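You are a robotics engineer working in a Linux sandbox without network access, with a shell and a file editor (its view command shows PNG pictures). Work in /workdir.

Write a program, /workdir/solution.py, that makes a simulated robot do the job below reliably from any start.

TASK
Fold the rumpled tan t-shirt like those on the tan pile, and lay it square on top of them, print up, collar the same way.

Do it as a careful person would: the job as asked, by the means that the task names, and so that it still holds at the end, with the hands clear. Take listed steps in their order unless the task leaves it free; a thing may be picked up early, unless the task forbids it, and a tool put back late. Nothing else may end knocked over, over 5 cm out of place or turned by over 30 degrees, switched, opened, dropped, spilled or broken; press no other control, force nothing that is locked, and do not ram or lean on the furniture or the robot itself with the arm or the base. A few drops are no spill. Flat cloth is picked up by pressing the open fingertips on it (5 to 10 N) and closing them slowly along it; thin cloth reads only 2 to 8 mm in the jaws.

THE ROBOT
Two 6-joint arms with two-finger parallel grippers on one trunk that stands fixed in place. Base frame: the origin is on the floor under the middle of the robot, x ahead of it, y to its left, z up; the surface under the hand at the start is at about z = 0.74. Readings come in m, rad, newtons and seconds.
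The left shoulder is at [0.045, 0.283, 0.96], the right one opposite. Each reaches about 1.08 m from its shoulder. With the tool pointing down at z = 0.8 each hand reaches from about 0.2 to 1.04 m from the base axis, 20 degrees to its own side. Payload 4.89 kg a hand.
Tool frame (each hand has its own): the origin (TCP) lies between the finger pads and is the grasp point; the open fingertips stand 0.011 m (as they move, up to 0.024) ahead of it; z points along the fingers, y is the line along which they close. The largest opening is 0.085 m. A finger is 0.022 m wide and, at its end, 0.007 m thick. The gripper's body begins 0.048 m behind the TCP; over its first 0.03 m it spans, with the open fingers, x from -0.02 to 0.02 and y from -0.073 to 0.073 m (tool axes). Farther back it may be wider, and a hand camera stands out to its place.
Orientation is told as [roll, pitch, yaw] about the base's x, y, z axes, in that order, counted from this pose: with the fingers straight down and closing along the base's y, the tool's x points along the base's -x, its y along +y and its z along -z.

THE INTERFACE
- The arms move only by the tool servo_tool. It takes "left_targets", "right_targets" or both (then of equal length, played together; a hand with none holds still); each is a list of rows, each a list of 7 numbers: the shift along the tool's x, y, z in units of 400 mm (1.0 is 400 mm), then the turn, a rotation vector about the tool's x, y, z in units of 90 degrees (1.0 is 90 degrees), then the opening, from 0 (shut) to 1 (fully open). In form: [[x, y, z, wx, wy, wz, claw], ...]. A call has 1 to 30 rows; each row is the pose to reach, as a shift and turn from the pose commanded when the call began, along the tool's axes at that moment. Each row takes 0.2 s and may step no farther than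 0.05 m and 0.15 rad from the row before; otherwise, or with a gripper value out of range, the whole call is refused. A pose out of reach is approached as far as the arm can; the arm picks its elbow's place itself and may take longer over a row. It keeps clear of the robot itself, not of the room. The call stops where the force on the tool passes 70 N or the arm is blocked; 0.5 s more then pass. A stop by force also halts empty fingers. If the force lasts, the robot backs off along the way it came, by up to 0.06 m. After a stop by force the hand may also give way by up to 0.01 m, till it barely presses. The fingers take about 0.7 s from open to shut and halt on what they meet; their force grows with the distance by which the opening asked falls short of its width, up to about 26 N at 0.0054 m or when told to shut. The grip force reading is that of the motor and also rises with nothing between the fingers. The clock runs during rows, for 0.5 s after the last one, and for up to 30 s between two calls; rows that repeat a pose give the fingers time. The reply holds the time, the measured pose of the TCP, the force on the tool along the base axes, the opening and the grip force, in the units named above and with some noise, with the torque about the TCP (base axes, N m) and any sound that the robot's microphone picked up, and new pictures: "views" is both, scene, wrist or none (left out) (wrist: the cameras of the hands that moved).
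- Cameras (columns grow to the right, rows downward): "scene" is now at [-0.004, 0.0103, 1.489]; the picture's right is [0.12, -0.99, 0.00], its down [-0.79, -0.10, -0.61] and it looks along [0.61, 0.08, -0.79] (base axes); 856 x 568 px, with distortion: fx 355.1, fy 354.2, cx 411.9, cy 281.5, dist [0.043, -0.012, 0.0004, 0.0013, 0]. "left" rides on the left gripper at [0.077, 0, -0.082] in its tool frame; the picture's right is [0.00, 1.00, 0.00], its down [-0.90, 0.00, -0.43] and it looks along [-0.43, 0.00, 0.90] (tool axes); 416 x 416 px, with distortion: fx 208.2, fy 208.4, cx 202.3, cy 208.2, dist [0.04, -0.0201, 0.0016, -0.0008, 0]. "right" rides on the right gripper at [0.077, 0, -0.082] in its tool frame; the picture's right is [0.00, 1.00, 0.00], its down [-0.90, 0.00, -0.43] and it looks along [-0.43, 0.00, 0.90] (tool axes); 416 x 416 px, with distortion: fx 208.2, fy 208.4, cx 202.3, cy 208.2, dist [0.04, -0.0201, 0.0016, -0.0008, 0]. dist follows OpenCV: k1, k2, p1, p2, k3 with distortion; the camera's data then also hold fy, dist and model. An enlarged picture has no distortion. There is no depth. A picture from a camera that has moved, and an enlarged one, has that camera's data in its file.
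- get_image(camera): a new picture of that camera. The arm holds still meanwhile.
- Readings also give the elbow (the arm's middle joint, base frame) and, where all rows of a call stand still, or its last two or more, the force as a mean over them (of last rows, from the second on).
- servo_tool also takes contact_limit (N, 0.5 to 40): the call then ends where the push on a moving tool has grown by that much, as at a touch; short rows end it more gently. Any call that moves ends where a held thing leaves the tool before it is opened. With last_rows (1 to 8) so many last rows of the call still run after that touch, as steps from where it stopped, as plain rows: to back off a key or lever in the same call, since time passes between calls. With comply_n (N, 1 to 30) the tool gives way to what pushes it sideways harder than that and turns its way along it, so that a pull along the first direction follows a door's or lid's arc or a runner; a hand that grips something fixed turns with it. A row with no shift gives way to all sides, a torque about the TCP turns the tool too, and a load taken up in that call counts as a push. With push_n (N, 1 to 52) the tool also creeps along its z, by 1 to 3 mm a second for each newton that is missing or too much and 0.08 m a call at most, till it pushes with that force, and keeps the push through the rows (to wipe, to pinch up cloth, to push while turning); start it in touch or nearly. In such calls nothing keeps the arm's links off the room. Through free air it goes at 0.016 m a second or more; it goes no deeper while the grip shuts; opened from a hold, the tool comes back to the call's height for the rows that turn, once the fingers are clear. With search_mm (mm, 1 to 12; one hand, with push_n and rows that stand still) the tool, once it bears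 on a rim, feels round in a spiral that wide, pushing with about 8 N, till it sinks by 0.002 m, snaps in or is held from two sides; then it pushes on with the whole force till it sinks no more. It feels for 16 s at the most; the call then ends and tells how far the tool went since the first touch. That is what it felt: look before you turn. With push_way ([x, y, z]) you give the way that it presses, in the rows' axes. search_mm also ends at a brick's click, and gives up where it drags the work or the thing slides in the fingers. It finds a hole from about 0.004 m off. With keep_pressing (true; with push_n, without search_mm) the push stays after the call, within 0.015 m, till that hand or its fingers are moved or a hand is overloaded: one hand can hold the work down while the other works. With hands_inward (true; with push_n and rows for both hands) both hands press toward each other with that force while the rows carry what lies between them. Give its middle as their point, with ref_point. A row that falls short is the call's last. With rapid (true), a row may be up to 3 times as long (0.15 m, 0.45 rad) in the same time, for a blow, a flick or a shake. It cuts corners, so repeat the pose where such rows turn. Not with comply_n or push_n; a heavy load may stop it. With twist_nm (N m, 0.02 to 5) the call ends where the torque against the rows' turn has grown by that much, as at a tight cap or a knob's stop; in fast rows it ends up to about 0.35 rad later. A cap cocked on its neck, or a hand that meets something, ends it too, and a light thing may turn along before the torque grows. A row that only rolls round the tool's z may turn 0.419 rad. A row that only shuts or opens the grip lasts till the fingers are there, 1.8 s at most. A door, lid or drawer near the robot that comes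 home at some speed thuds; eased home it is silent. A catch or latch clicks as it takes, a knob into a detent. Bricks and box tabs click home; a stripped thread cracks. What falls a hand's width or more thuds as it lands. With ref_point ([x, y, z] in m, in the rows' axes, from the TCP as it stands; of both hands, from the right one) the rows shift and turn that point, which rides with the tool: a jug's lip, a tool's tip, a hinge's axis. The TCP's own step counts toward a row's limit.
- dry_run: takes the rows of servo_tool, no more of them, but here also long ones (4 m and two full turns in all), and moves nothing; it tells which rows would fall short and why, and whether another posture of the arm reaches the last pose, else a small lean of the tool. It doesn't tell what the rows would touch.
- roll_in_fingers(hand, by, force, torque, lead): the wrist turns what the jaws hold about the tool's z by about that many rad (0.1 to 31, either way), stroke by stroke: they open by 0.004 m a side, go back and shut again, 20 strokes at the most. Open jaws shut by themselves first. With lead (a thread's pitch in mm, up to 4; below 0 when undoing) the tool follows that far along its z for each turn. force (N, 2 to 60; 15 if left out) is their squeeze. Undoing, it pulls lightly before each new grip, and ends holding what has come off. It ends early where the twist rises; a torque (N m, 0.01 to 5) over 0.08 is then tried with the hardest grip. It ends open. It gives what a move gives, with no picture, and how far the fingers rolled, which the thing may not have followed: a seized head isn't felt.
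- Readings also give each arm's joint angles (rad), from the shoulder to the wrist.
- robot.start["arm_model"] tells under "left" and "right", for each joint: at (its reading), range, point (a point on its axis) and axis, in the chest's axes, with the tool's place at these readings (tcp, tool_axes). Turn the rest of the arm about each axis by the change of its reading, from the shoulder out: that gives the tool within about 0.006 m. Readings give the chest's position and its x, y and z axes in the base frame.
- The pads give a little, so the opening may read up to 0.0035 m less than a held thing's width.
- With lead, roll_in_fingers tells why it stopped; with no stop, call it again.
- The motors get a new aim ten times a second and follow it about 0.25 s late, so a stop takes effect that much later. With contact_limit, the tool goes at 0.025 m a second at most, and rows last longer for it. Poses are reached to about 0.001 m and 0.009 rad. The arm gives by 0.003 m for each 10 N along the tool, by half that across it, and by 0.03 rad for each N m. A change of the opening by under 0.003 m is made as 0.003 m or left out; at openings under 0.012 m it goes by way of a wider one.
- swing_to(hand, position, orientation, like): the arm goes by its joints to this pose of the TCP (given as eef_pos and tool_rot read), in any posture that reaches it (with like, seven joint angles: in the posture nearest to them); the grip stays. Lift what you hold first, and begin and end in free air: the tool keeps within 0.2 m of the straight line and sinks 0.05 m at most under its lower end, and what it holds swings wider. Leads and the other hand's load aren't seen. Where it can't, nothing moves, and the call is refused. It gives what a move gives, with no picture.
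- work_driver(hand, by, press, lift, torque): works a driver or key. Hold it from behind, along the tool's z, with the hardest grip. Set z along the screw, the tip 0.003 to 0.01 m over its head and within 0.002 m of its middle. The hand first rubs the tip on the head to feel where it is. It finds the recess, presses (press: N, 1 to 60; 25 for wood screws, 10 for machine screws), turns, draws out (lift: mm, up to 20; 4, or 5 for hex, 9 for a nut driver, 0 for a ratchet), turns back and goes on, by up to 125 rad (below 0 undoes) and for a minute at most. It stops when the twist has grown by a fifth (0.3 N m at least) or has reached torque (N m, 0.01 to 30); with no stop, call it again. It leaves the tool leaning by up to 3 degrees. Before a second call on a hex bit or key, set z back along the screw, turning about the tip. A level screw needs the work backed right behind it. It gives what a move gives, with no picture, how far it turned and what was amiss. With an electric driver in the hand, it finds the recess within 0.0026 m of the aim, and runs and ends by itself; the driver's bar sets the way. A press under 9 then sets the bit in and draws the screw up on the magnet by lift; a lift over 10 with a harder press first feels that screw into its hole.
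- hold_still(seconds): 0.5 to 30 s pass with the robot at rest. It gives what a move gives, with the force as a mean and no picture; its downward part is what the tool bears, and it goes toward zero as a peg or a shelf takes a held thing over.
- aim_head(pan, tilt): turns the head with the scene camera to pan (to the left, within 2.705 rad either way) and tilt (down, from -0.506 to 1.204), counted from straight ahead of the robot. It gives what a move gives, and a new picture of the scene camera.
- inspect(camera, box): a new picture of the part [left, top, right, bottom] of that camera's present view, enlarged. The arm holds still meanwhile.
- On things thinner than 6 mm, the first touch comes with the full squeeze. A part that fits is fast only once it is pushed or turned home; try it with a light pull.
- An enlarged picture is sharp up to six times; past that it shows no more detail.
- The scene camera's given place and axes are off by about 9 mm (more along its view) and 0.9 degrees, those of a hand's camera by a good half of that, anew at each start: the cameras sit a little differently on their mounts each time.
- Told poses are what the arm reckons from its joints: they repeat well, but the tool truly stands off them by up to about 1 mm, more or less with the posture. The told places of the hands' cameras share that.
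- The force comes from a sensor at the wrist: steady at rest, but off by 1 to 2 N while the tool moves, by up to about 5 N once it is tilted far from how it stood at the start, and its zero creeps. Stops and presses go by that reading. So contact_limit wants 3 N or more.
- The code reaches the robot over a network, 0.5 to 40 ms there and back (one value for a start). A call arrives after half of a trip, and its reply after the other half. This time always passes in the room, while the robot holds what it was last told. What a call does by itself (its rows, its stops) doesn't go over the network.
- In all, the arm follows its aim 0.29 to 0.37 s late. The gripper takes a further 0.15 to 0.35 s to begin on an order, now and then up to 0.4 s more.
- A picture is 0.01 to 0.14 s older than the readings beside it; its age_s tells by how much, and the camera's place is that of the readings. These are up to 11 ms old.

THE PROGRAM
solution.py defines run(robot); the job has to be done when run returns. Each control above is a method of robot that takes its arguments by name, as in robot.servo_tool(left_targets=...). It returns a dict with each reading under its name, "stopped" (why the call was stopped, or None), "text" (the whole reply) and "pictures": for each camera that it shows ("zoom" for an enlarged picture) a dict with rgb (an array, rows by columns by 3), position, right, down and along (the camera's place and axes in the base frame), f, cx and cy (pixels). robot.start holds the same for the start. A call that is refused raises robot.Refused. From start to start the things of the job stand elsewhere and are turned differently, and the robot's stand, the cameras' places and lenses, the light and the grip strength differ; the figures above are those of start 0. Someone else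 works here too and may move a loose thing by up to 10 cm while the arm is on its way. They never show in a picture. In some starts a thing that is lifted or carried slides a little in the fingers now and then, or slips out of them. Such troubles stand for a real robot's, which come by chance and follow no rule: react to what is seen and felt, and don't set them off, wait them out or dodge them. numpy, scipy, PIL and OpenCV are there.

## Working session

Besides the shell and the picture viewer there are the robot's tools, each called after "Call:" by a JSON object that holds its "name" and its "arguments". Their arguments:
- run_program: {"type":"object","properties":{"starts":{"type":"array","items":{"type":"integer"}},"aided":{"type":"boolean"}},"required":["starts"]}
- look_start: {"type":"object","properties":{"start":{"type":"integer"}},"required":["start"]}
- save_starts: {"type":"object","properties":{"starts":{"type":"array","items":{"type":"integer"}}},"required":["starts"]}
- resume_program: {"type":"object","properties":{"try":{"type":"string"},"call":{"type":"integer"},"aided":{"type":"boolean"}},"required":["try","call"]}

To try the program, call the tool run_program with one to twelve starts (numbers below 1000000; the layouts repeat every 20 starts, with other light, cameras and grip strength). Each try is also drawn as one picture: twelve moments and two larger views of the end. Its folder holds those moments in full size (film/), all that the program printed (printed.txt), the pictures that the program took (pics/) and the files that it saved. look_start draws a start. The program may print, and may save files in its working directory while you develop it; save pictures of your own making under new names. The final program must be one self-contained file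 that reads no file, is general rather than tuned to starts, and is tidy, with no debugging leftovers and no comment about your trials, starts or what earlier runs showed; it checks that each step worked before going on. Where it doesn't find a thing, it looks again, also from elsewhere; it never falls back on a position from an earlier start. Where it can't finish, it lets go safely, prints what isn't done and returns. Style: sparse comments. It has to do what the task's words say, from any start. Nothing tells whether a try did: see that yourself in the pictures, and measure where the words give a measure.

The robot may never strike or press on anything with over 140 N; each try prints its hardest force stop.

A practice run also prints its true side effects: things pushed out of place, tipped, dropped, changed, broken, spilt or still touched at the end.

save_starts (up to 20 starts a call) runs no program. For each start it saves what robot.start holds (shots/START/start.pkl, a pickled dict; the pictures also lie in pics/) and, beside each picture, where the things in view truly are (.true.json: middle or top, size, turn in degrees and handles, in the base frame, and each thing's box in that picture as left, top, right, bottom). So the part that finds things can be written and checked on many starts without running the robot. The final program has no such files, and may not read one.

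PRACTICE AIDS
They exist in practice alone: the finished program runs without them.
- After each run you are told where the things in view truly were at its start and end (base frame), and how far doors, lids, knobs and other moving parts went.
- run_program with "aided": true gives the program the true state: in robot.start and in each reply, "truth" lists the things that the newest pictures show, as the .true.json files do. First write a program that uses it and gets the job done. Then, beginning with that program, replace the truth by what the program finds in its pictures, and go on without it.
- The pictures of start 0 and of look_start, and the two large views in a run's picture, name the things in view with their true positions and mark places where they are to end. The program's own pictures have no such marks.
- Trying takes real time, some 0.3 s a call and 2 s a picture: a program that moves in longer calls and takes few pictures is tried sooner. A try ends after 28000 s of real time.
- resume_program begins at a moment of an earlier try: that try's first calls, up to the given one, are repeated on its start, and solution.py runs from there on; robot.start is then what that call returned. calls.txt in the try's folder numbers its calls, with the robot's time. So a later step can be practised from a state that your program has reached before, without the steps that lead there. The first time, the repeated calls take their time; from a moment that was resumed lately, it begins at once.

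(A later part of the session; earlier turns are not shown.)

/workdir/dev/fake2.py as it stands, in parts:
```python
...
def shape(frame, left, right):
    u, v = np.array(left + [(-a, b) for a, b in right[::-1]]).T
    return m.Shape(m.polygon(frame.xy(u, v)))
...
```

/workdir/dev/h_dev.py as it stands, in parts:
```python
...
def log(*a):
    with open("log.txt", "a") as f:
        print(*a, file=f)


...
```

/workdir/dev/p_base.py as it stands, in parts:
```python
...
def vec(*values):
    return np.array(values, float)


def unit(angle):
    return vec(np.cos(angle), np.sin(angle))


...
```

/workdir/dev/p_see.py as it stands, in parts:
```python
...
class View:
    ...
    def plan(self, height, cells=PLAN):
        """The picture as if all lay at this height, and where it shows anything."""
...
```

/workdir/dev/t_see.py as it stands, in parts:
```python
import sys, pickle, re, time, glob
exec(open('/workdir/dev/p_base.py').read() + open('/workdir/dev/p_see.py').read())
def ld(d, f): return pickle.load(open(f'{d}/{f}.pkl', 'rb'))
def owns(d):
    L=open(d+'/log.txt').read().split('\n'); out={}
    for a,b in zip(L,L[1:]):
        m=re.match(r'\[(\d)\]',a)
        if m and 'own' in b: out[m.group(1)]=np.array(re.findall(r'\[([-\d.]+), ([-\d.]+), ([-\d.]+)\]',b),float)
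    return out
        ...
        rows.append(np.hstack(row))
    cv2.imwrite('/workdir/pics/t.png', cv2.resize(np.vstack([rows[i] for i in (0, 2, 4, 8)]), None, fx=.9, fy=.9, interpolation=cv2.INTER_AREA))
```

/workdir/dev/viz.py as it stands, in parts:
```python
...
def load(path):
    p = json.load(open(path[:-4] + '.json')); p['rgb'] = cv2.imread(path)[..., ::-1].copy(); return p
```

Call:
{"name": "run_program", "arguments": {"starts": [0,1,2,3,4,8,13,15,5,12,19,10], "aided": true}}

```text
start 0: the program crashed; ended at 199 s after 75 calls; force stops 0; side effects: none; picture: runs/006_start0/film.png
truly, at the start (base frame, m): tan t-shirt middle [0.564, 0.019, 0.751], its own corners (two of the hem, then the upper outer ends) [[0.628, -0.031, 0.764], [0.432, 0.141, 0.764], [0.579, -0.287, 0.741], [0.553, 0.323, 0.741]], the middle of its top edge [0.775, 0.041, 0.742], 46% lying open; folded tan t-shirt middle [0.516, -0.563, 0.769], turned -89.0 degrees; folded tan t-shirt middle [0.522, -0.558, 0.749], turned -91.0 degrees
truly, at the end (base frame, m): tan t-shirt middle [0.499, -0.557, 0.794], its own corners (two of the hem, then the upper outer ends) [[0.665, -0.469, 0.789], [0.645, -0.649, 0.781], [0.523, -0.558, 0.784], [0.437, -0.558, 0.784]], the middle of its top edge [0.641, -0.549, 0.787], 27% lying open
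trouble the shirt is not in sight
Traceback (most recent call last):
  File "solution.py", line 858, in run
    job.look()
    ~~~~~~~~^^
  File "solution.py", line 810, in look
    return plain_look(self, *a, **k)
  File "solution.py", line 576, in look
    raise Trouble("the shirt is not in sight")
<run_path>.Trouble: the shirt is not in sight

During handling of the above exception, another exception occurred:

Traceback (most recent call last):
  File "solution.py", line 864, in run
    job.look()
    ~~~~~~~~^^
  File "solution.py", line 810, in look
    return plain_look(self, *a, **k)
  File "solution.py", line 576, in look
    raise Trouble("the shirt is not in sight")
<run_path>.Trouble: the shirt is not in sight

start 1: the program crashed; ended at 194 s after 76 calls; force stops 0; side effects: none; picture: runs/006_start1/film.png
truly, at the start (base frame, m): tan t-shirt middle [0.557, 0.055, 0.751], its own corners (two of the hem, then the upper outer ends) [[0.625, 0.011, 0.764], [0.414, 0.164, 0.764], [0.6, -0.248, 0.741], [0.518, 0.357, 0.741]], the middle of its top edge [0.765, 0.098, 0.742], 46% lying open; folded tan t-shirt middle [0.516, -0.563, 0.769], turned -89.0 degrees; folded tan t-shirt middle [0.522, -0.558, 0.749], turned -91.0 degrees; stew carton middle [0.624, 0.659, 0.809], turned -91.0 degrees; heater sleeve middle [0.624, 0.706, 0.806], turned -91.0 degrees
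truly, at the end (base frame, m): tan t-shirt middle [0.474, -0.518, 0.802], its own corners (two of the hem, then the upper outer ends) [[0.628, -0.472, 0.781], [0.321, -0.42, 0.765], [0.484, -0.609, 0.78], [0.434, -0.51, 0.791]], the middle of its top edge [0.631, -0.57, 0.781], 26% lying open
trouble the shirt is not in sight
Traceback (most recent call last):
  File "solution.py", line 858, in run
    job.look()
    ~~~~~~~~^^
  File "solution.py", line 810, in look
    return plain_look(self, *a, **k)
  File "solution.py", line 576, in look
    raise Trouble("the shirt is not in sight")
<run_path>.Trouble: the shirt is not in sight

During handling of the above exception, another exception occurred:

Traceback (most recent call last):
  File "solution.py", line 864, in run
    job.look()
    ~~~~~~~~^^
  File "solution.py", line 810, in look
    return plain_look(self, *a, **k)
  File "solution.py", line 576, in look
    raise Trouble("the shirt is not in sight")
<run_path>.Trouble: the shirt is not in sight

start 2: the program crashed; ended at 187 s after 74 calls; force stops 0; side effects: none; picture: runs/006_start2/film.png
truly, at the start (base frame, m): tan t-shirt middle [0.482, 0.017, 0.751], its own corners (two of the hem, then the upper outer ends) [[0.555, -0.017, 0.764], [0.324, 0.105, 0.764], [0.567, -0.277, 0.741], [0.401, 0.311, 0.741]], the middle of its top edge [0.682, 0.088, 0.742], 46% lying open; folded tan t-shirt middle [0.516, -0.563, 0.769], turned -89.0 degrees; folded tan t-shirt middle [0.522, -0.558, 0.749], turned -91.0 degrees; stew carton middle [0.624, 0.659, 0.809], turned -91.0 degrees
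truly, at the end (base frame, m): tan t-shirt middle [0.488, -0.575, 0.794], its own corners (two of the hem, then the upper outer ends) [[0.624, -0.435, 0.781], [0.663, -0.695, 0.784], [0.608, -0.661, 0.793], [0.449, -0.545, 0.784]], the middle of its top edge [0.633, -0.549, 0.781], 28% lying open
trouble the shirt is not in sight
Traceback (most recent call last):
  File "solution.py", line 858, in run
    job.look()
    ~~~~~~~~^^
  File "solution.py", line 810, in look
    return plain_look(self, *a, **k)
  File "solution.py", line 576, in look
    raise Trouble("the shirt is not in sight")
<run_path>.Trouble: the shirt is not in sight

During handling of the above exception, another exception occurred:

Traceback (most recent call last):
  File "solution.py", line 864, in run
    job.look()
    ~~~~~~~~^^
  File "solution.py", line 810, in look
    return plain_look(self, *a, **k)
  File "solution.py", line 576, in look
    raise Trouble("the shirt is not in sight")
<run_path>.Trouble: the shirt is not in sight

start 3: the program crashed; ended at 196 s after 74 calls; force stops 0; side effects: none; picture: runs/006_start3/film.png
truly, at the start (base frame, m): tan t-shirt middle [0.474, -0.05, 0.751], its own corners (two of the hem, then the upper outer ends) [[0.545, -0.09, 0.764], [0.324, 0.049, 0.764], [0.537, -0.35, 0.741], [0.415, 0.248, 0.741]], the middle of its top edge [0.679, 0.005, 0.742], 46% lying open; folded tan t-shirt middle [0.516, -0.563, 0.769], turned -89.0 degrees; folded tan t-shirt middle [0.522, -0.558, 0.749], turned -91.0 degrees
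truly, at the end (base frame, m): tan t-shirt middle [0.454, -0.522, 0.797], its own corners (two of the hem, then the upper outer ends) [[0.591, -0.457, 0.781], [0.359, -0.326, 0.743], [0.477, -0.65, 0.78], [0.461, -0.502, 0.78]], the middle of its top edge [0.648, -0.555, 0.781], 28% lying open
trouble the shirt is not in sight
Traceback (most recent call last):
  File "solution.py", line 858, in run
    job.look()
    ~~~~~~~~^^
  File "solution.py", line 810, in look
    return plain_look(self, *a, **k)
  File "solution.py", line 576, in look
    raise Trouble("the shirt is not in sight")
<run_path>.Trouble: the shirt is not in sight

During handling of the above exception, another exception occurred:

Traceback (most recent call last):
  File "solution.py", line 864, in run
    job.look()
    ~~~~~~~~^^
  File "solution.py", line 810, in look
    return plain_look(self, *a, **k)
  File "solution.py", line 576, in look
    raise Trouble("the shirt is not in sight")
<run_path>.Trouble: the shirt is not in sight

start 4: the program ran to its end; ended at 102 s after 42 calls; force stops 0; side effects: none; picture: runs/006_start4/film.png
truly, at the start (base frame, m): tan t-shirt middle [0.53, -0.01, 0.751], its own corners (two of the hem, then the upper outer ends) [[0.602, -0.046, 0.764], [0.375, 0.082, 0.763], [0.607, -0.306, 0.741], [0.456, 0.285, 0.741]], the middle of its top edge [0.732, 0.056, 0.742], 46% lying open; folded tan t-shirt middle [0.516, -0.563, 0.769], turned -89.0 degrees; folded tan t-shirt middle [0.522, -0.558, 0.749], turned -91.0 degrees
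truly, at the end (base frame, m): tan t-shirt middle [0.517, -0.038, 0.746], its own corners (two of the hem, then the upper outer ends) [[0.437, 0.338, 0.749], [0.698, 0.293, 0.742], [0.81, -0.237, 0.742], [0.525, -0.166, 0.752]], the middle of its top edge [0.488, -0.336, 0.754], 72% lying open
trouble the collar is not in sight

start 8: the program crashed; ended at 193 s after 75 calls; force stops 0; side effects: none; picture: runs/006_start8/film.png
truly, at the start (base frame, m): tan t-shirt middle [0.534, 0.013, 0.751], its own corners (two of the hem, then the upper outer ends) [[0.609, -0.017, 0.764], [0.373, 0.092, 0.763], [0.636, -0.277, 0.741], [0.437, 0.301, 0.741]], the middle of its top edge [0.73, 0.094, 0.742], 46% lying open; folded tan t-shirt middle [0.516, -0.563, 0.769], turned -89.0 degrees; folded tan t-shirt middle [0.522, -0.558, 0.749], turned -91.0 degrees
truly, at the end (base frame, m): tan t-shirt middle [0.489, -0.537, 0.794], its own corners (two of the hem, then the upper outer ends) [[0.614, -0.492, 0.792], [0.617, -0.702, 0.8], [0.573, -0.651, 0.785], [0.449, -0.567, 0.785]], the middle of its top edge [0.617, -0.55, 0.785], 27% lying open
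trouble the shirt is not in sight
Traceback (most recent call last):
  File "solution.py", line 858, in run
    job.look()
    ~~~~~~~~^^
  File "solution.py", line 810, in look
    return plain_look(self, *a, **k)
  File "solution.py", line 576, in look
    raise Trouble("the shirt is not in sight")
<run_path>.Trouble: the shirt is not in sight

During handling of the above exception, another exception occurred:

Traceback (most recent call last):
  File "solution.py", line 864, in run
    job.look()
    ~~~~~~~~^^
  File "solution.py", line 810, in look
    return plain_look(self, *a, **k)
  File "solution.py", line 576, in look
    raise Trouble("the shirt is not in sight")
<run_path>.Trouble: the shirt is not in sight

start 13: the program crashed; ended at 191 s after 74 calls; force stops 0; side effects: none; picture: runs/006_start13/film.png
truly, at the start (base frame, m): tan t-shirt middle [0.568, 0.01, 0.751], its own corners (two of the hem, then the upper outer ends) [[0.644, -0.018, 0.764], [0.404, 0.083, 0.763], [0.679, -0.276, 0.741], [0.461, 0.294, 0.741]], the middle of its top edge [0.761, 0.098, 0.742], 46% lying open; stew carton middle [0.624, 0.659, 0.809], turned -91.0 degrees
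truly, at the end (base frame, m): tan t-shirt middle [0.489, -0.562, 0.796], its own corners (two of the hem, then the upper outer ends) [[0.604, -0.403, 0.775], [0.624, -0.688, 0.784], [0.523, -0.611, 0.784], [0.49, -0.609, 0.793]], the middle of its top edge [0.609, -0.537, 0.793], 27% lying open
trouble the shirt is not in sight
Traceback (most recent call last):
  File "solution.py", line 858, in run
    job.look()
    ~~~~~~~~^^
  File "solution.py", line 810, in look
    return plain_look(self, *a, **k)
  File "solution.py", line 576, in look
    raise Trouble("the shirt is not in sight")
<run_path>.Trouble: the shirt is not in sight

During handling of the above exception, another exception occurred:

Traceback (most recent call last):
  File "solution.py", line 864, in run
    job.look()
    ~~~~~~~~^^
  File "solution.py", line 810, in look
    return plain_look(self, *a, **k)
  File "solution.py", line 576, in look
    raise Trouble("the shirt is not in sight")
<run_path>.Trouble: the shirt is not in sight

start 15: the program crashed; ended at 196 s after 78 calls; force stops 0; side effects: none; picture: runs/006_start15/film.png
truly, at the start (base frame, m): tan t-shirt middle [0.565, 0.028, 0.751], its own corners (two of the hem, then the upper outer ends) [[0.636, -0.012, 0.764], [0.417, 0.129, 0.763], [0.625, -0.272, 0.741], [0.51, 0.327, 0.741]], the middle of its top edge [0.771, 0.081, 0.742], 46% lying open; folded tan t-shirt middle [0.516, -0.562, 0.769], turned -89.0 degrees; folded tan t-shirt middle [0.522, -0.558, 0.749], turned -91.0 degrees
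truly, at the end (base frame, m): tan t-shirt middle [0.48, -0.553, 0.794], its own corners (two of the hem, then the upper outer ends) [[0.621, -0.493, 0.798], [0.623, -0.658, 0.788], [0.476, -0.565, 0.784], [0.436, -0.538, 0.784]], the middle of its top edge [0.607, -0.571, 0.795], 27% lying open
trouble the shirt is not in sight
Traceback (most recent call last):
  File "solution.py", line 858, in run
    job.look()
    ~~~~~~~~^^
  File "solution.py", line 810, in look
    return plain_look(self, *a, **k)
  File "solution.py", line 576, in look
    raise Trouble("the shirt is not in sight")
<run_path>.Trouble: the shirt is not in sight

During handling of the above exception, another exception occurred:

Traceback (most recent call last):
  File "solution.py", line 864, in run
    job.look()
    ~~~~~~~~^^
  File "solution.py", line 810, in look
    return plain_look(self, *a, **k)
  File "solution.py", line 576, in look
    raise Trouble("the shirt is not in sight")
<run_path>.Trouble: the shirt is not in sight

start 5: the program crashed; ended at 191 s after 76 calls; force stops 0; side effects: none; picture: runs/006_start5/film.png
truly, at the start (base frame, m): tan t-shirt middle [0.582, -0.065, 0.751], its own corners (two of the hem, then the upper outer ends) [[0.659, -0.091, 0.764], [0.417, 0.006, 0.763], [0.697, -0.348, 0.741], [0.471, 0.219, 0.741]], the middle of its top edge [0.774, 0.026, 0.742], 46% lying open; folded tan t-shirt middle [0.566, -0.613, 0.769], turned -89.0 degrees; folded tan t-shirt middle [0.572, -0.608, 0.749], turned -91.0 degrees
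truly, at the end (base frame, m): tan t-shirt middle [0.515, -0.618, 0.796], its own corners (two of the hem, then the upper outer ends) [[0.659, -0.51, 0.781], [0.644, -0.739, 0.799], [0.597, -0.699, 0.805], [0.469, -0.605, 0.803]], the middle of its top edge [0.655, -0.622, 0.792], 27% lying open
trouble the shirt is not in sight
Traceback (most recent call last):
  File "solution.py", line 858, in run
    job.look()
    ~~~~~~~~^^
  File "solution.py", line 810, in look
    return plain_look(self, *a, **k)
  File "solution.py", line 576, in look
    raise Trouble("the shirt is not in sight")
<run_path>.Trouble: the shirt is not in sight

During handling of the above exception, another exception occurred:

Traceback (most recent call last):
  File "solution.py", line 864, in run
    job.look()
    ~~~~~~~~^^
  File "solution.py", line 810, in look
    return plain_look(self, *a, **k)
  File "solution.py", line 576, in look
    raise Trouble("the shirt is not in sight")
<run_path>.Trouble: the shirt is not in sight

start 12: the program ran to its end; ended at 188 s after 72 calls; force stops 0; side effects: none; picture: runs/006_start12/film.png
truly, at the start (base frame, m): tan t-shirt middle [0.656, 0.123, 0.751], its own corners (two of the hem, then the upper outer ends) [[0.728, 0.087, 0.764], [0.501, 0.216, 0.763], [0.732, -0.173, 0.741], [0.584, 0.419, 0.741]], the middle of its top edge [0.858, 0.188, 0.742], 46% lying open; folded tan t-shirt middle [0.616, -0.463, 0.769], turned -89.0 degrees; folded tan t-shirt middle [0.622, -0.458, 0.749], turned -91.0 degrees
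truly, at the end (base frame, m): tan t-shirt middle [0.559, -0.418, 0.801], its own corners (two of the hem, then the upper outer ends) [[0.748, -0.413, 0.781], [0.688, -0.51, 0.787], [0.58, -0.457, 0.784], [0.521, -0.449, 0.826]], the middle of its top edge [0.647, -0.417, 0.812], 24% lying open

start 19: the program ran to its end; ended at 196 s after 73 calls; force stops 0; side effects: none; picture: runs/006_start19/film.png
truly, at the start (base frame, m): tan t-shirt middle [0.669, 0.007, 0.751], its own corners (two of the hem, then the upper outer ends) [[0.736, -0.039, 0.764], [0.53, 0.121, 0.763], [0.702, -0.297, 0.741], [0.64, 0.31, 0.741]], the middle of its top edge [0.879, 0.042, 0.742], 46% lying open; folded tan t-shirt middle [0.616, -0.563, 0.769], turned -89.0 degrees; folded tan t-shirt middle [0.622, -0.558, 0.749], turned -91.0 degrees
truly, at the end (base frame, m): tan t-shirt middle [0.579, -0.546, 0.796], its own corners (two of the hem, then the upper outer ends) [[0.69, -0.469, 0.784], [0.737, -0.686, 0.794], [0.57, -0.58, 0.784], [0.526, -0.553, 0.792]], the middle of its top edge [0.722, -0.562, 0.782], 26% lying open

start 10: the program ran to its end; ended at 181 s after 70 calls; force stops 0; side effects: none; picture: runs/006_start10/film.png
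truly, at the start (base frame, m): tan t-shirt middle [0.551, 0.04, 0.751], its own corners (two of the hem, then the upper outer ends) [[0.627, 0.01, 0.764], [0.389, 0.117, 0.763], [0.655, -0.249, 0.741], [0.452, 0.327, 0.741]], the middle of its top edge [0.747, 0.123, 0.742], 46% lying open; folded tan t-shirt middle [0.516, -0.513, 0.769], turned -89.0 degrees; folded tan t-shirt middle [0.522, -0.508, 0.749], turned -91.0 degrees
truly, at the end (base frame, m): tan t-shirt middle [0.428, -0.399, 0.779], its own corners (two of the hem, then the upper outer ends) [[0.601, -0.411, 0.787], [0.642, -0.58, 0.783], [0.418, -0.343, 0.753], [0.432, -0.336, 0.787]], the middle of its top edge [0.406, -0.195, 0.743], 31% lying open
```

```bash
cd /workdir; cat > dev/sh.py <<'E'
import sys, glob, os, re, pickle, ast
exec(open('/workdir/dev/p_base.py').read() + open('/workdir/dev/p_see.py').read())
OFF = {5: (.05, -.05), 9: (.05, -.05), 6: (.05, 0), 10: (0, .05), 11: (0, -.05), 12: (.1, .1), 18: (.1, .05), 19: (.1, 0), 7: (.1, 0)}
def views(d, k):
    L = pickle.load(open(f'{d}/look_{k}.pkl', 'rb'))
    return [View(c, p, L['mounts'][c]) for c, p in L['views']]
def tile(d, k, xr, yr, res, cam=0, h=0.006, spots=True):
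    n = int(re.search(r'start(\d+)', d).group(1)) % 20; off = np.array(OFF.get(n, (0, 0)))
    X, Y = np.meshgrid(np.arange(xr[1], xr[0], -res), np.arange(yr[1], yr[0], -res), indexing='ij')
    cells = (np.dstack([X, Y]) + off).astype('f4')
    if not os.path.exists(f'{d}/look_{k}.pkl'): return np.zeros(X.shape + (3,), 'u1')
    im = views(d, k)[cam].plan(h, cells)[0][..., ::-1].astype('f4')
    im = np.clip(im * min(2, 200 / np.percentile(im[..., 1], 90)), 0, 255).astype('u1')
    px = lambda p: tuple(((np.array([xr[1], yr[1]]) + off - p) / res)[::-1].round().astype(int).tolist())
    for line in open(d + '/log.txt') if spots else ():
        if line.startswith(f'SPOTS {k} '):
            for x, y, a in ast.literal_eval(line.split(' ', 2)[2]):
                cv2.line(im, px(vec(x, y) - .0175 * unit(a)), px(vec(x, y) + .0175 * unit(a)), (0, 0, 255), 1)
    if yr[0] < -.6 and h > .02:
        cv2.rectangle(im, px(off + (.516 + .186, -.563 + .143)), px(off + (.516 - .186, -.563 - .143)), (255, 255, 0), 1)
    cv2.putText(im, f"{os.path.basename(d).replace('_start', ' ')} #{k}", (4, im.shape[0] - 5), 0, .5, (255, 255, 255))
    return im
def grid(tiles, cols, out='/workdir/pics/t.png'):
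    tiles = tiles + [np.zeros_like(tiles[0])] * (-len(tiles) % cols)
    cv2.imwrite(out, np.vstack([np.hstack(tiles[i:i + cols]) for i in range(0, len(tiles), cols)]))
def runs(tag, order=None):
    return [f'/workdir/runs/{tag}_start{n}' for n in order] if order else sorted(glob.glob(f'/workdir/runs/{tag}_*'), key=lambda d: int(re.search(r'start(\d+)', d).group(1)))
ORDER = [0, 1, 2, 3, 4, 8, 13, 15, 5, 12, 19, 10]
E
python - <<'E'
exec(open('/workdir/dev/sh.py').read())
R=runs('006',ORDER)
grid([tile(d,1,(.22,.98),(-.42,.48),.0022) for d in R],4)
grid([tile(d,2,(.28,.95),(-.42,.42),.0019) for d in R],4,'/workdir/pics/t2.png')
E
for k in 0 1 2 3 4 8 13 15 5 12 19 10; do head -2 runs/006_start$k/log.txt | cut -c1-300 | grep "^{"; grep PILE runs/006_start$k/log.txt | cut -c1-170; done
```

```text
{'u1': 0.185, 'pull': 1.2, 'in2': 0.016, 'hem3': 'u', 'in3': 0.016, 'sleeve': 'tip', 'arc3': 0.6, 'in4': 0.016, 'v4': 0.04, 'arc4': 0.2, 'sweep4': 0.03, 'open5': 0.05, 'v5': 0.065, 'tilt5': 0.15, 'f5': 10}
PILE 0.032 [0.28534644842147827, 0.35705801844596863] [ 0.69112541 -0.55901162] 0.006172558781436521 TABLE 0.2745000123977661 0.9764999747276306 0.4334999918937683
{'u1': 0.17, 'pull': 0.7, 'in2': 0.016, 'hem3': 'v', 'in3': 0.016, 'sleeve': 'cuff', 'arc3': 0.6, 'in4': 0.01, 'v4': 0.04, 'arc4': 0.2, 'sweep4': 0.03, 'open5': 0.04, 'v5': 0.065, 'tilt5': 0.15, 'f5': 10}
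PILE 0.034 [0.28736576437950134, 0.35601606965065] [ 0.68907833 -0.55551647] 0.02438509720206694 TABLE 0.2685000002384186 0.9764999747276306 0.43650001287460327
{'u1': 0.2, 'pull': 1.2, 'in2': 0.026, 'hem3': 'u', 'in3': 0.026, 'sleeve': 'mid', 'arc3': 0.6, 'in4': 0.016, 'v4': 0.04, 'arc4': 0.11, 'sweep4': 0.0, 'open5': 0.05, 'v5': 0.065, 'tilt5': 0.25, 'f5': 10}
PILE 0.034 [0.287302166223526, 0.35719841718673706] [ 0.68960259 -0.55834259] 0.029403495542374092 TABLE 0.27149999141693115 0.9794999957084656 0.43650001287460327
{'u1': 0.185, 'pull': 0.7, 'in2': 0.016, 'hem3': 'u', 'in3': 0.012, 'sleeve': 'tip', 'arc3': 0.9, 'in4': 0.01, 'v4': 0.04, 'arc4': 0.11, 'sweep4': 0.03, 'open5': 0.04, 'v5': 0.065, 'tilt5': 0.15, 'f5': 10}
PILE 0.032 [0.2878543734550476, 0.35828807950019836] [ 0.69069961 -0.55670406] 0.027020640479404 TABLE 0.27300000190734863 0.9735000133514404 0.4350000023841858
{'u1': 0.17, 'pull': 1.2, 'in2': 0.016, 'hem3': 'u', 'in3': 0.016, 'sleeve': 'cuff', 'arc3': 0.9, 'in4': 0.016, 'v4': 0.04, 'arc4': 0.2, 'sweep4': 0.03, 'open5': 0.05, 'v5': 0.065, 'tilt5': 0.15, 'f5': 10}
PILE 0.032 [0.2929091453552246, 0.3623090088367462] [ 0.69043217 -0.5557399 ] 0.02325178483899437 TABLE 0.27149999141693115 0.9810000061988831 0.43650001287460327
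{'u1': 0.2, 'pull': 0.7, 'in2': 0.026, 'hem3': 'v', 'in3': 0.016, 'sleeve': 'mid', 'arc3': 0.35, 'in4': 0.01, 'v4': 0.04, 'arc4': 0.2, 'sweep4': 0.0, 'open5': 0.04, 'v5': 0.065, 'tilt5': 0.25, 'f5': 10}
PILE 0.032 [0.29265180230140686, 0.3617839813232422] [ 0.69416727 -0.55779424] 0.01562383400911349 TABLE 0.2745000123977661 0.9660000205039978 0.4334999918937683
{'u1': 0.185, 'pull': 1.2, 'in2': 0.016, 'hem3': 'u', 'in3': 0.026, 'sleeve': 'tip', 'arc3': 0.6, 'in4': 0.016, 'v4': 0.04, 'arc4': 0.11, 'sweep4': 0.03, 'open5': 0.05, 'v5': 0.065, 'tilt5': 0.15, 'f5': 10}
PILE 0.036000000000000004 [0.28737398982048035, 0.3572283387184143] [ 0.69038559 -0.55747237] 0.016946970460962163 TABLE 0.2759999930858612 0.972000002861023 0.4350000023
{'u1': 0.17, 'pull': 0.7, 'in2': 0.016, 'hem3': 'u', 'in3': 0.012, 'sleeve': 'cuff', 'arc3': 0.6, 'in4': 0.01, 'v4': 0.04, 'arc4': 0.11, 'sweep4': 0.03, 'open5': 0.04, 'v5': 0.065, 'tilt5': 0.15, 'f5': 10}
PILE 0.034 [0.28947877883911133, 0.3605067729949951] [ 0.68965433 -0.55899596] 0.026309909363489314 TABLE 0.2685000002384186 0.9779999852180481 0.43799999356269836
{'u1': 0.2, 'pull': 1.2, 'in2': 0.026, 'hem3': 'u', 'in3': 0.016, 'sleeve': 'mid', 'arc3': 0.6, 'in4': 0.016, 'v4': 0.04, 'arc4': 0.2, 'sweep4': 0.0, 'open5': 0.05, 'v5': 0.065, 'tilt5': 0.25, 'f5': 10}
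PILE 0.03 [0.28880244493484497, 0.35898298025131226] [ 0.74005963 -0.6059163 ] 0.0235252353068911 TABLE 0.3165000081062317 1.0214999914169312 0.3855000138282776
{'u1': 0.185, 'pull': 0.7, 'in2': 0.016, 'hem3': 'v', 'in3': 0.016, 'sleeve': 'tip', 'arc3': 0.9, 'in4': 0.01, 'v4': 0.04, 'arc4': 0.2, 'sweep4': 0.03, 'open5': 0.04, 'v5': 0.065, 'tilt5': 0.15, 'f5': 10}
PILE 0.034 [0.28584757447242737, 0.35604190826416016] [ 0.7850116  -0.45434496] 0.023805193874701924 TABLE 0.37049999833106995 1.0694999694824219 0.5325000286102295
{'u1': 0.17, 'pull': 1.2, 'in2': 0.016, 'hem3': 'u', 'in3': 0.026, 'sleeve': 'cuff', 'arc3': 0.9, 'in4': 0.016, 'v4': 0.04, 'arc4': 0.11, 'sweep4': 0.03, 'open5': 0.05, 'v5': 0.065, 'tilt5': 0.15, 'f5': 10}
PILE 0.032 [0.28832900524139404, 0.35780006647109985] [ 0.78908131 -0.55494496] 0.017855359104328894 TABLE 0.36899998784065247 1.0694999694824219 0.4350000023841858
{'u1': 0.2, 'pull': 0.7, 'in2': 0.026, 'hem3': 'u', 'in3': 0.012, 'sleeve': 'mid', 'arc3': 0.35, 'in4': 0.01, 'v4': 0.04, 'arc4': 0.11, 'sweep4': 0.0, 'open5': 0.04, 'v5': 0.065, 'tilt5': 0.25, 'f5': 10}
PILE 0.038 [0.2867567539215088, 0.35983696579933167] [ 0.69123464 -0.50883297] 0.005813927730252022 TABLE 0.2685000002384186 0.9810000061988831 0.4860000014305115
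```

View /workdir/pics/t.png

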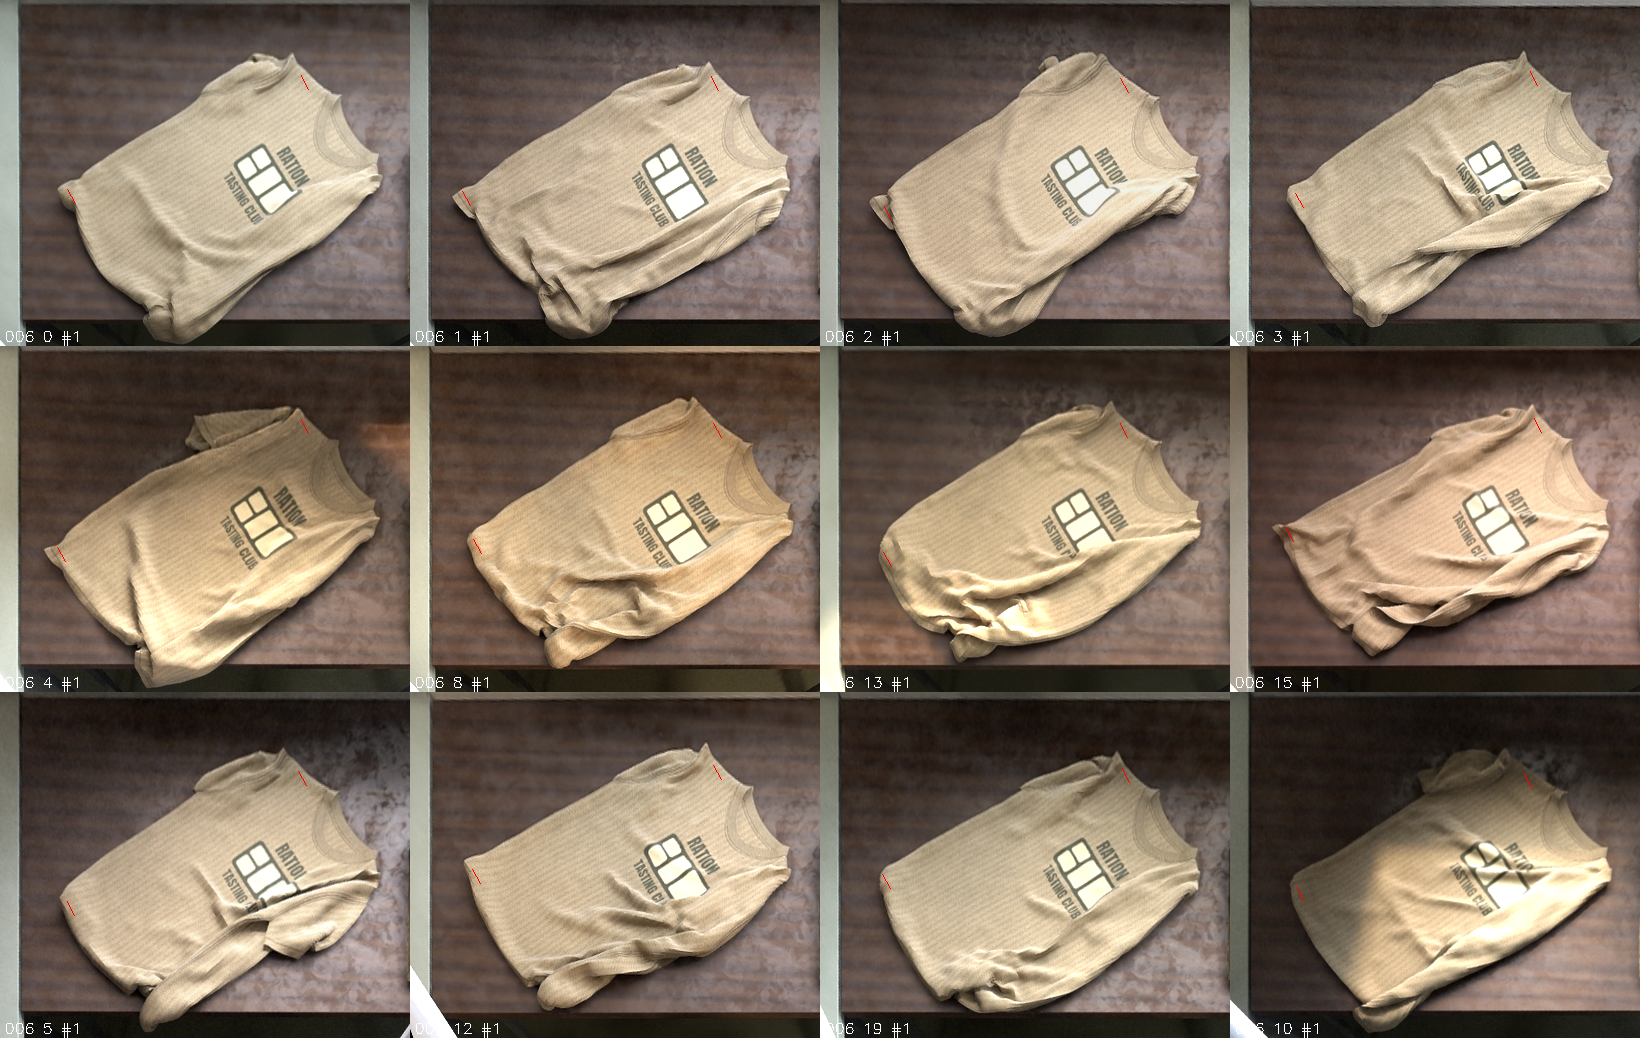

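View /workdir/pics/t2.png

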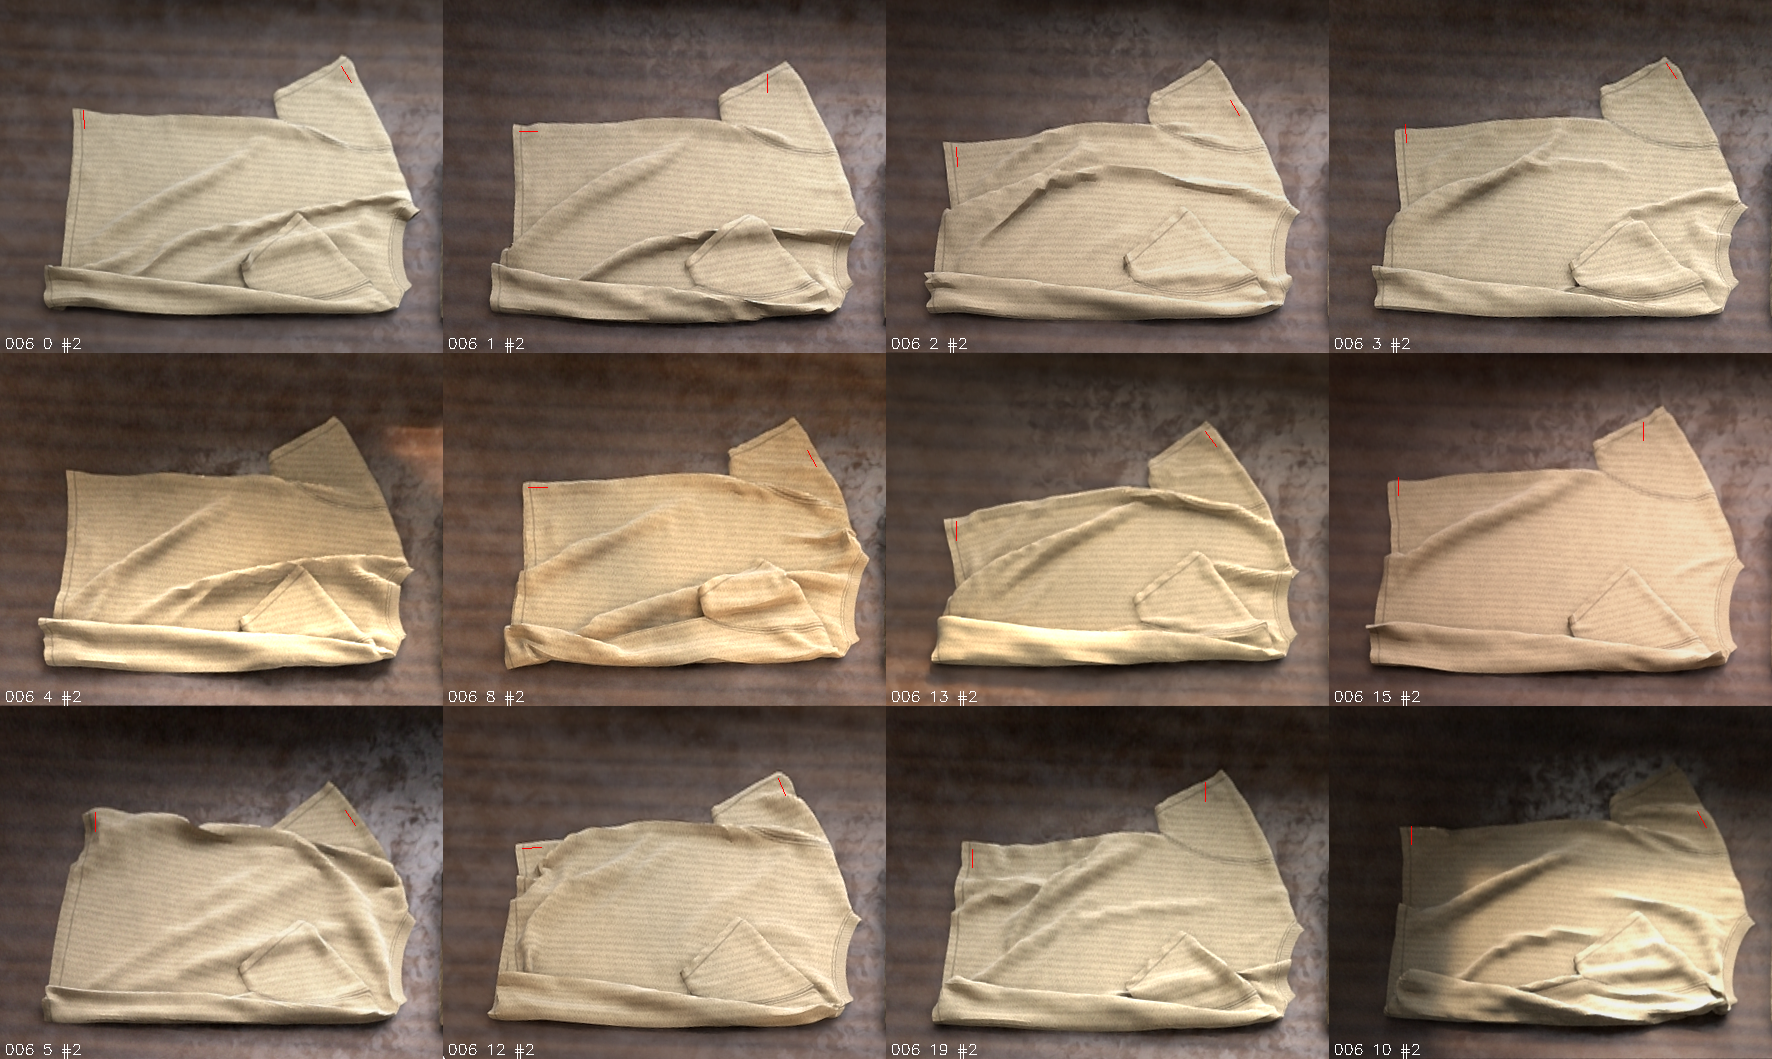

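```bash
cd /workdir; python - <<'E'
exec(open('/workdir/dev/sh.py').read())
R=runs('006',ORDER)
grid([tile(d,3,(.28,.75),(-.42,.42),.0016) for d in R],3)
grid([tile(d,4,(.28,.75),(-.42,.1),.0016) for d in R]+[tile(d,5,(.22,.75),(-.8,-.28),.0016,h=.05)[:294] for d in R],6,'/workdir/pics/t2.png')
E
for k in 0 1 2 3 4 8 13 15 5 12 19 10; do echo $k $(grep -E "pinch/grip/stay" runs/006_start$k/log.txt | sed -E 's/.* o=([0-9.]+) g=([0-9.]+) .* o=([0-9.]+) g=([0-9.]+).*/\1,\3/') "|" $(grep -E "stack/move" runs/006_start$k/log.txt | sed -E 's/.* o=([0-9.]+) g=([0-9.]+) .* o=([0-9.]+) g=([0-9.]+).*/\1,\3/'); done; grep -h "stopped" runs/006_*/log.txt | cut -c1-300
```

```text
0 4.9,4.3 4.3,5.5 3.2,6.1 4.1,6.1 9.3,8.7 | 8.4,7.2 8.4,7.2 8.4,6.7
1 3.6,3.1 3.1,3.6 3.9,4.5 2.5,3.1 8.4,4.8 | 7.6,3.9 7.6,3.9 7.6,3.9
2 4.0,4.0 4.4,3.3 4.4,4.0 7.3,6.4 9.7,9.9 | 7.9,7.9 7.9,7.7 7.7,7.7
3 4.8,3.9 3.9,4.5 3.3,3.9 3.3,5.1 7.2,6.9 | 5.7,4.8 5.7,4.8 5.7,4.8
4 2.9,3.6 5.6,4.8 |
8 4.8,4.4 4.4,3.6 2.8,4.0 5.2,4.4 8.8,3.6 | 7.6,3.2 7.6,3.2 7.6,3.6
13 4.0,4.0 5.3,3.3 2.6,5.6 4.0,3.6 7.3,7.6 | 6.3,6.9 5.9,6.9 5.9,6.9
15 3.9,4.8 4.5,4.5 2.5,3.1 2.8,3.9 8.4,4.8 | 7.6,4.5 7.6,4.5 7.3,3.9
5 3.6,3.2 3.6,4.0 2.4,3.6 5.2,3.6 10.8,9.2 | 9.6,7.6 9.6,7.6 8.8,7.6
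12 4.3,3.1 4.3,4.1 4.8,6.5 4.1,2.4 7.7,4.1 | 7.2,4.1 6.7,4.1 6.7,4.1
19 3.6,4.0 6.1,4.0 3.2,2.5 5.0,6.8 8.3,5.8 | 7.9,4.7 7.6,4.7 7.6,4.7
10 4.4,5.3 5.9,3.5 2.4,4.4 5.3,3.5 7.9,4.8 | 6.4,4.0 6.4,4.0 5.9,4.0
```

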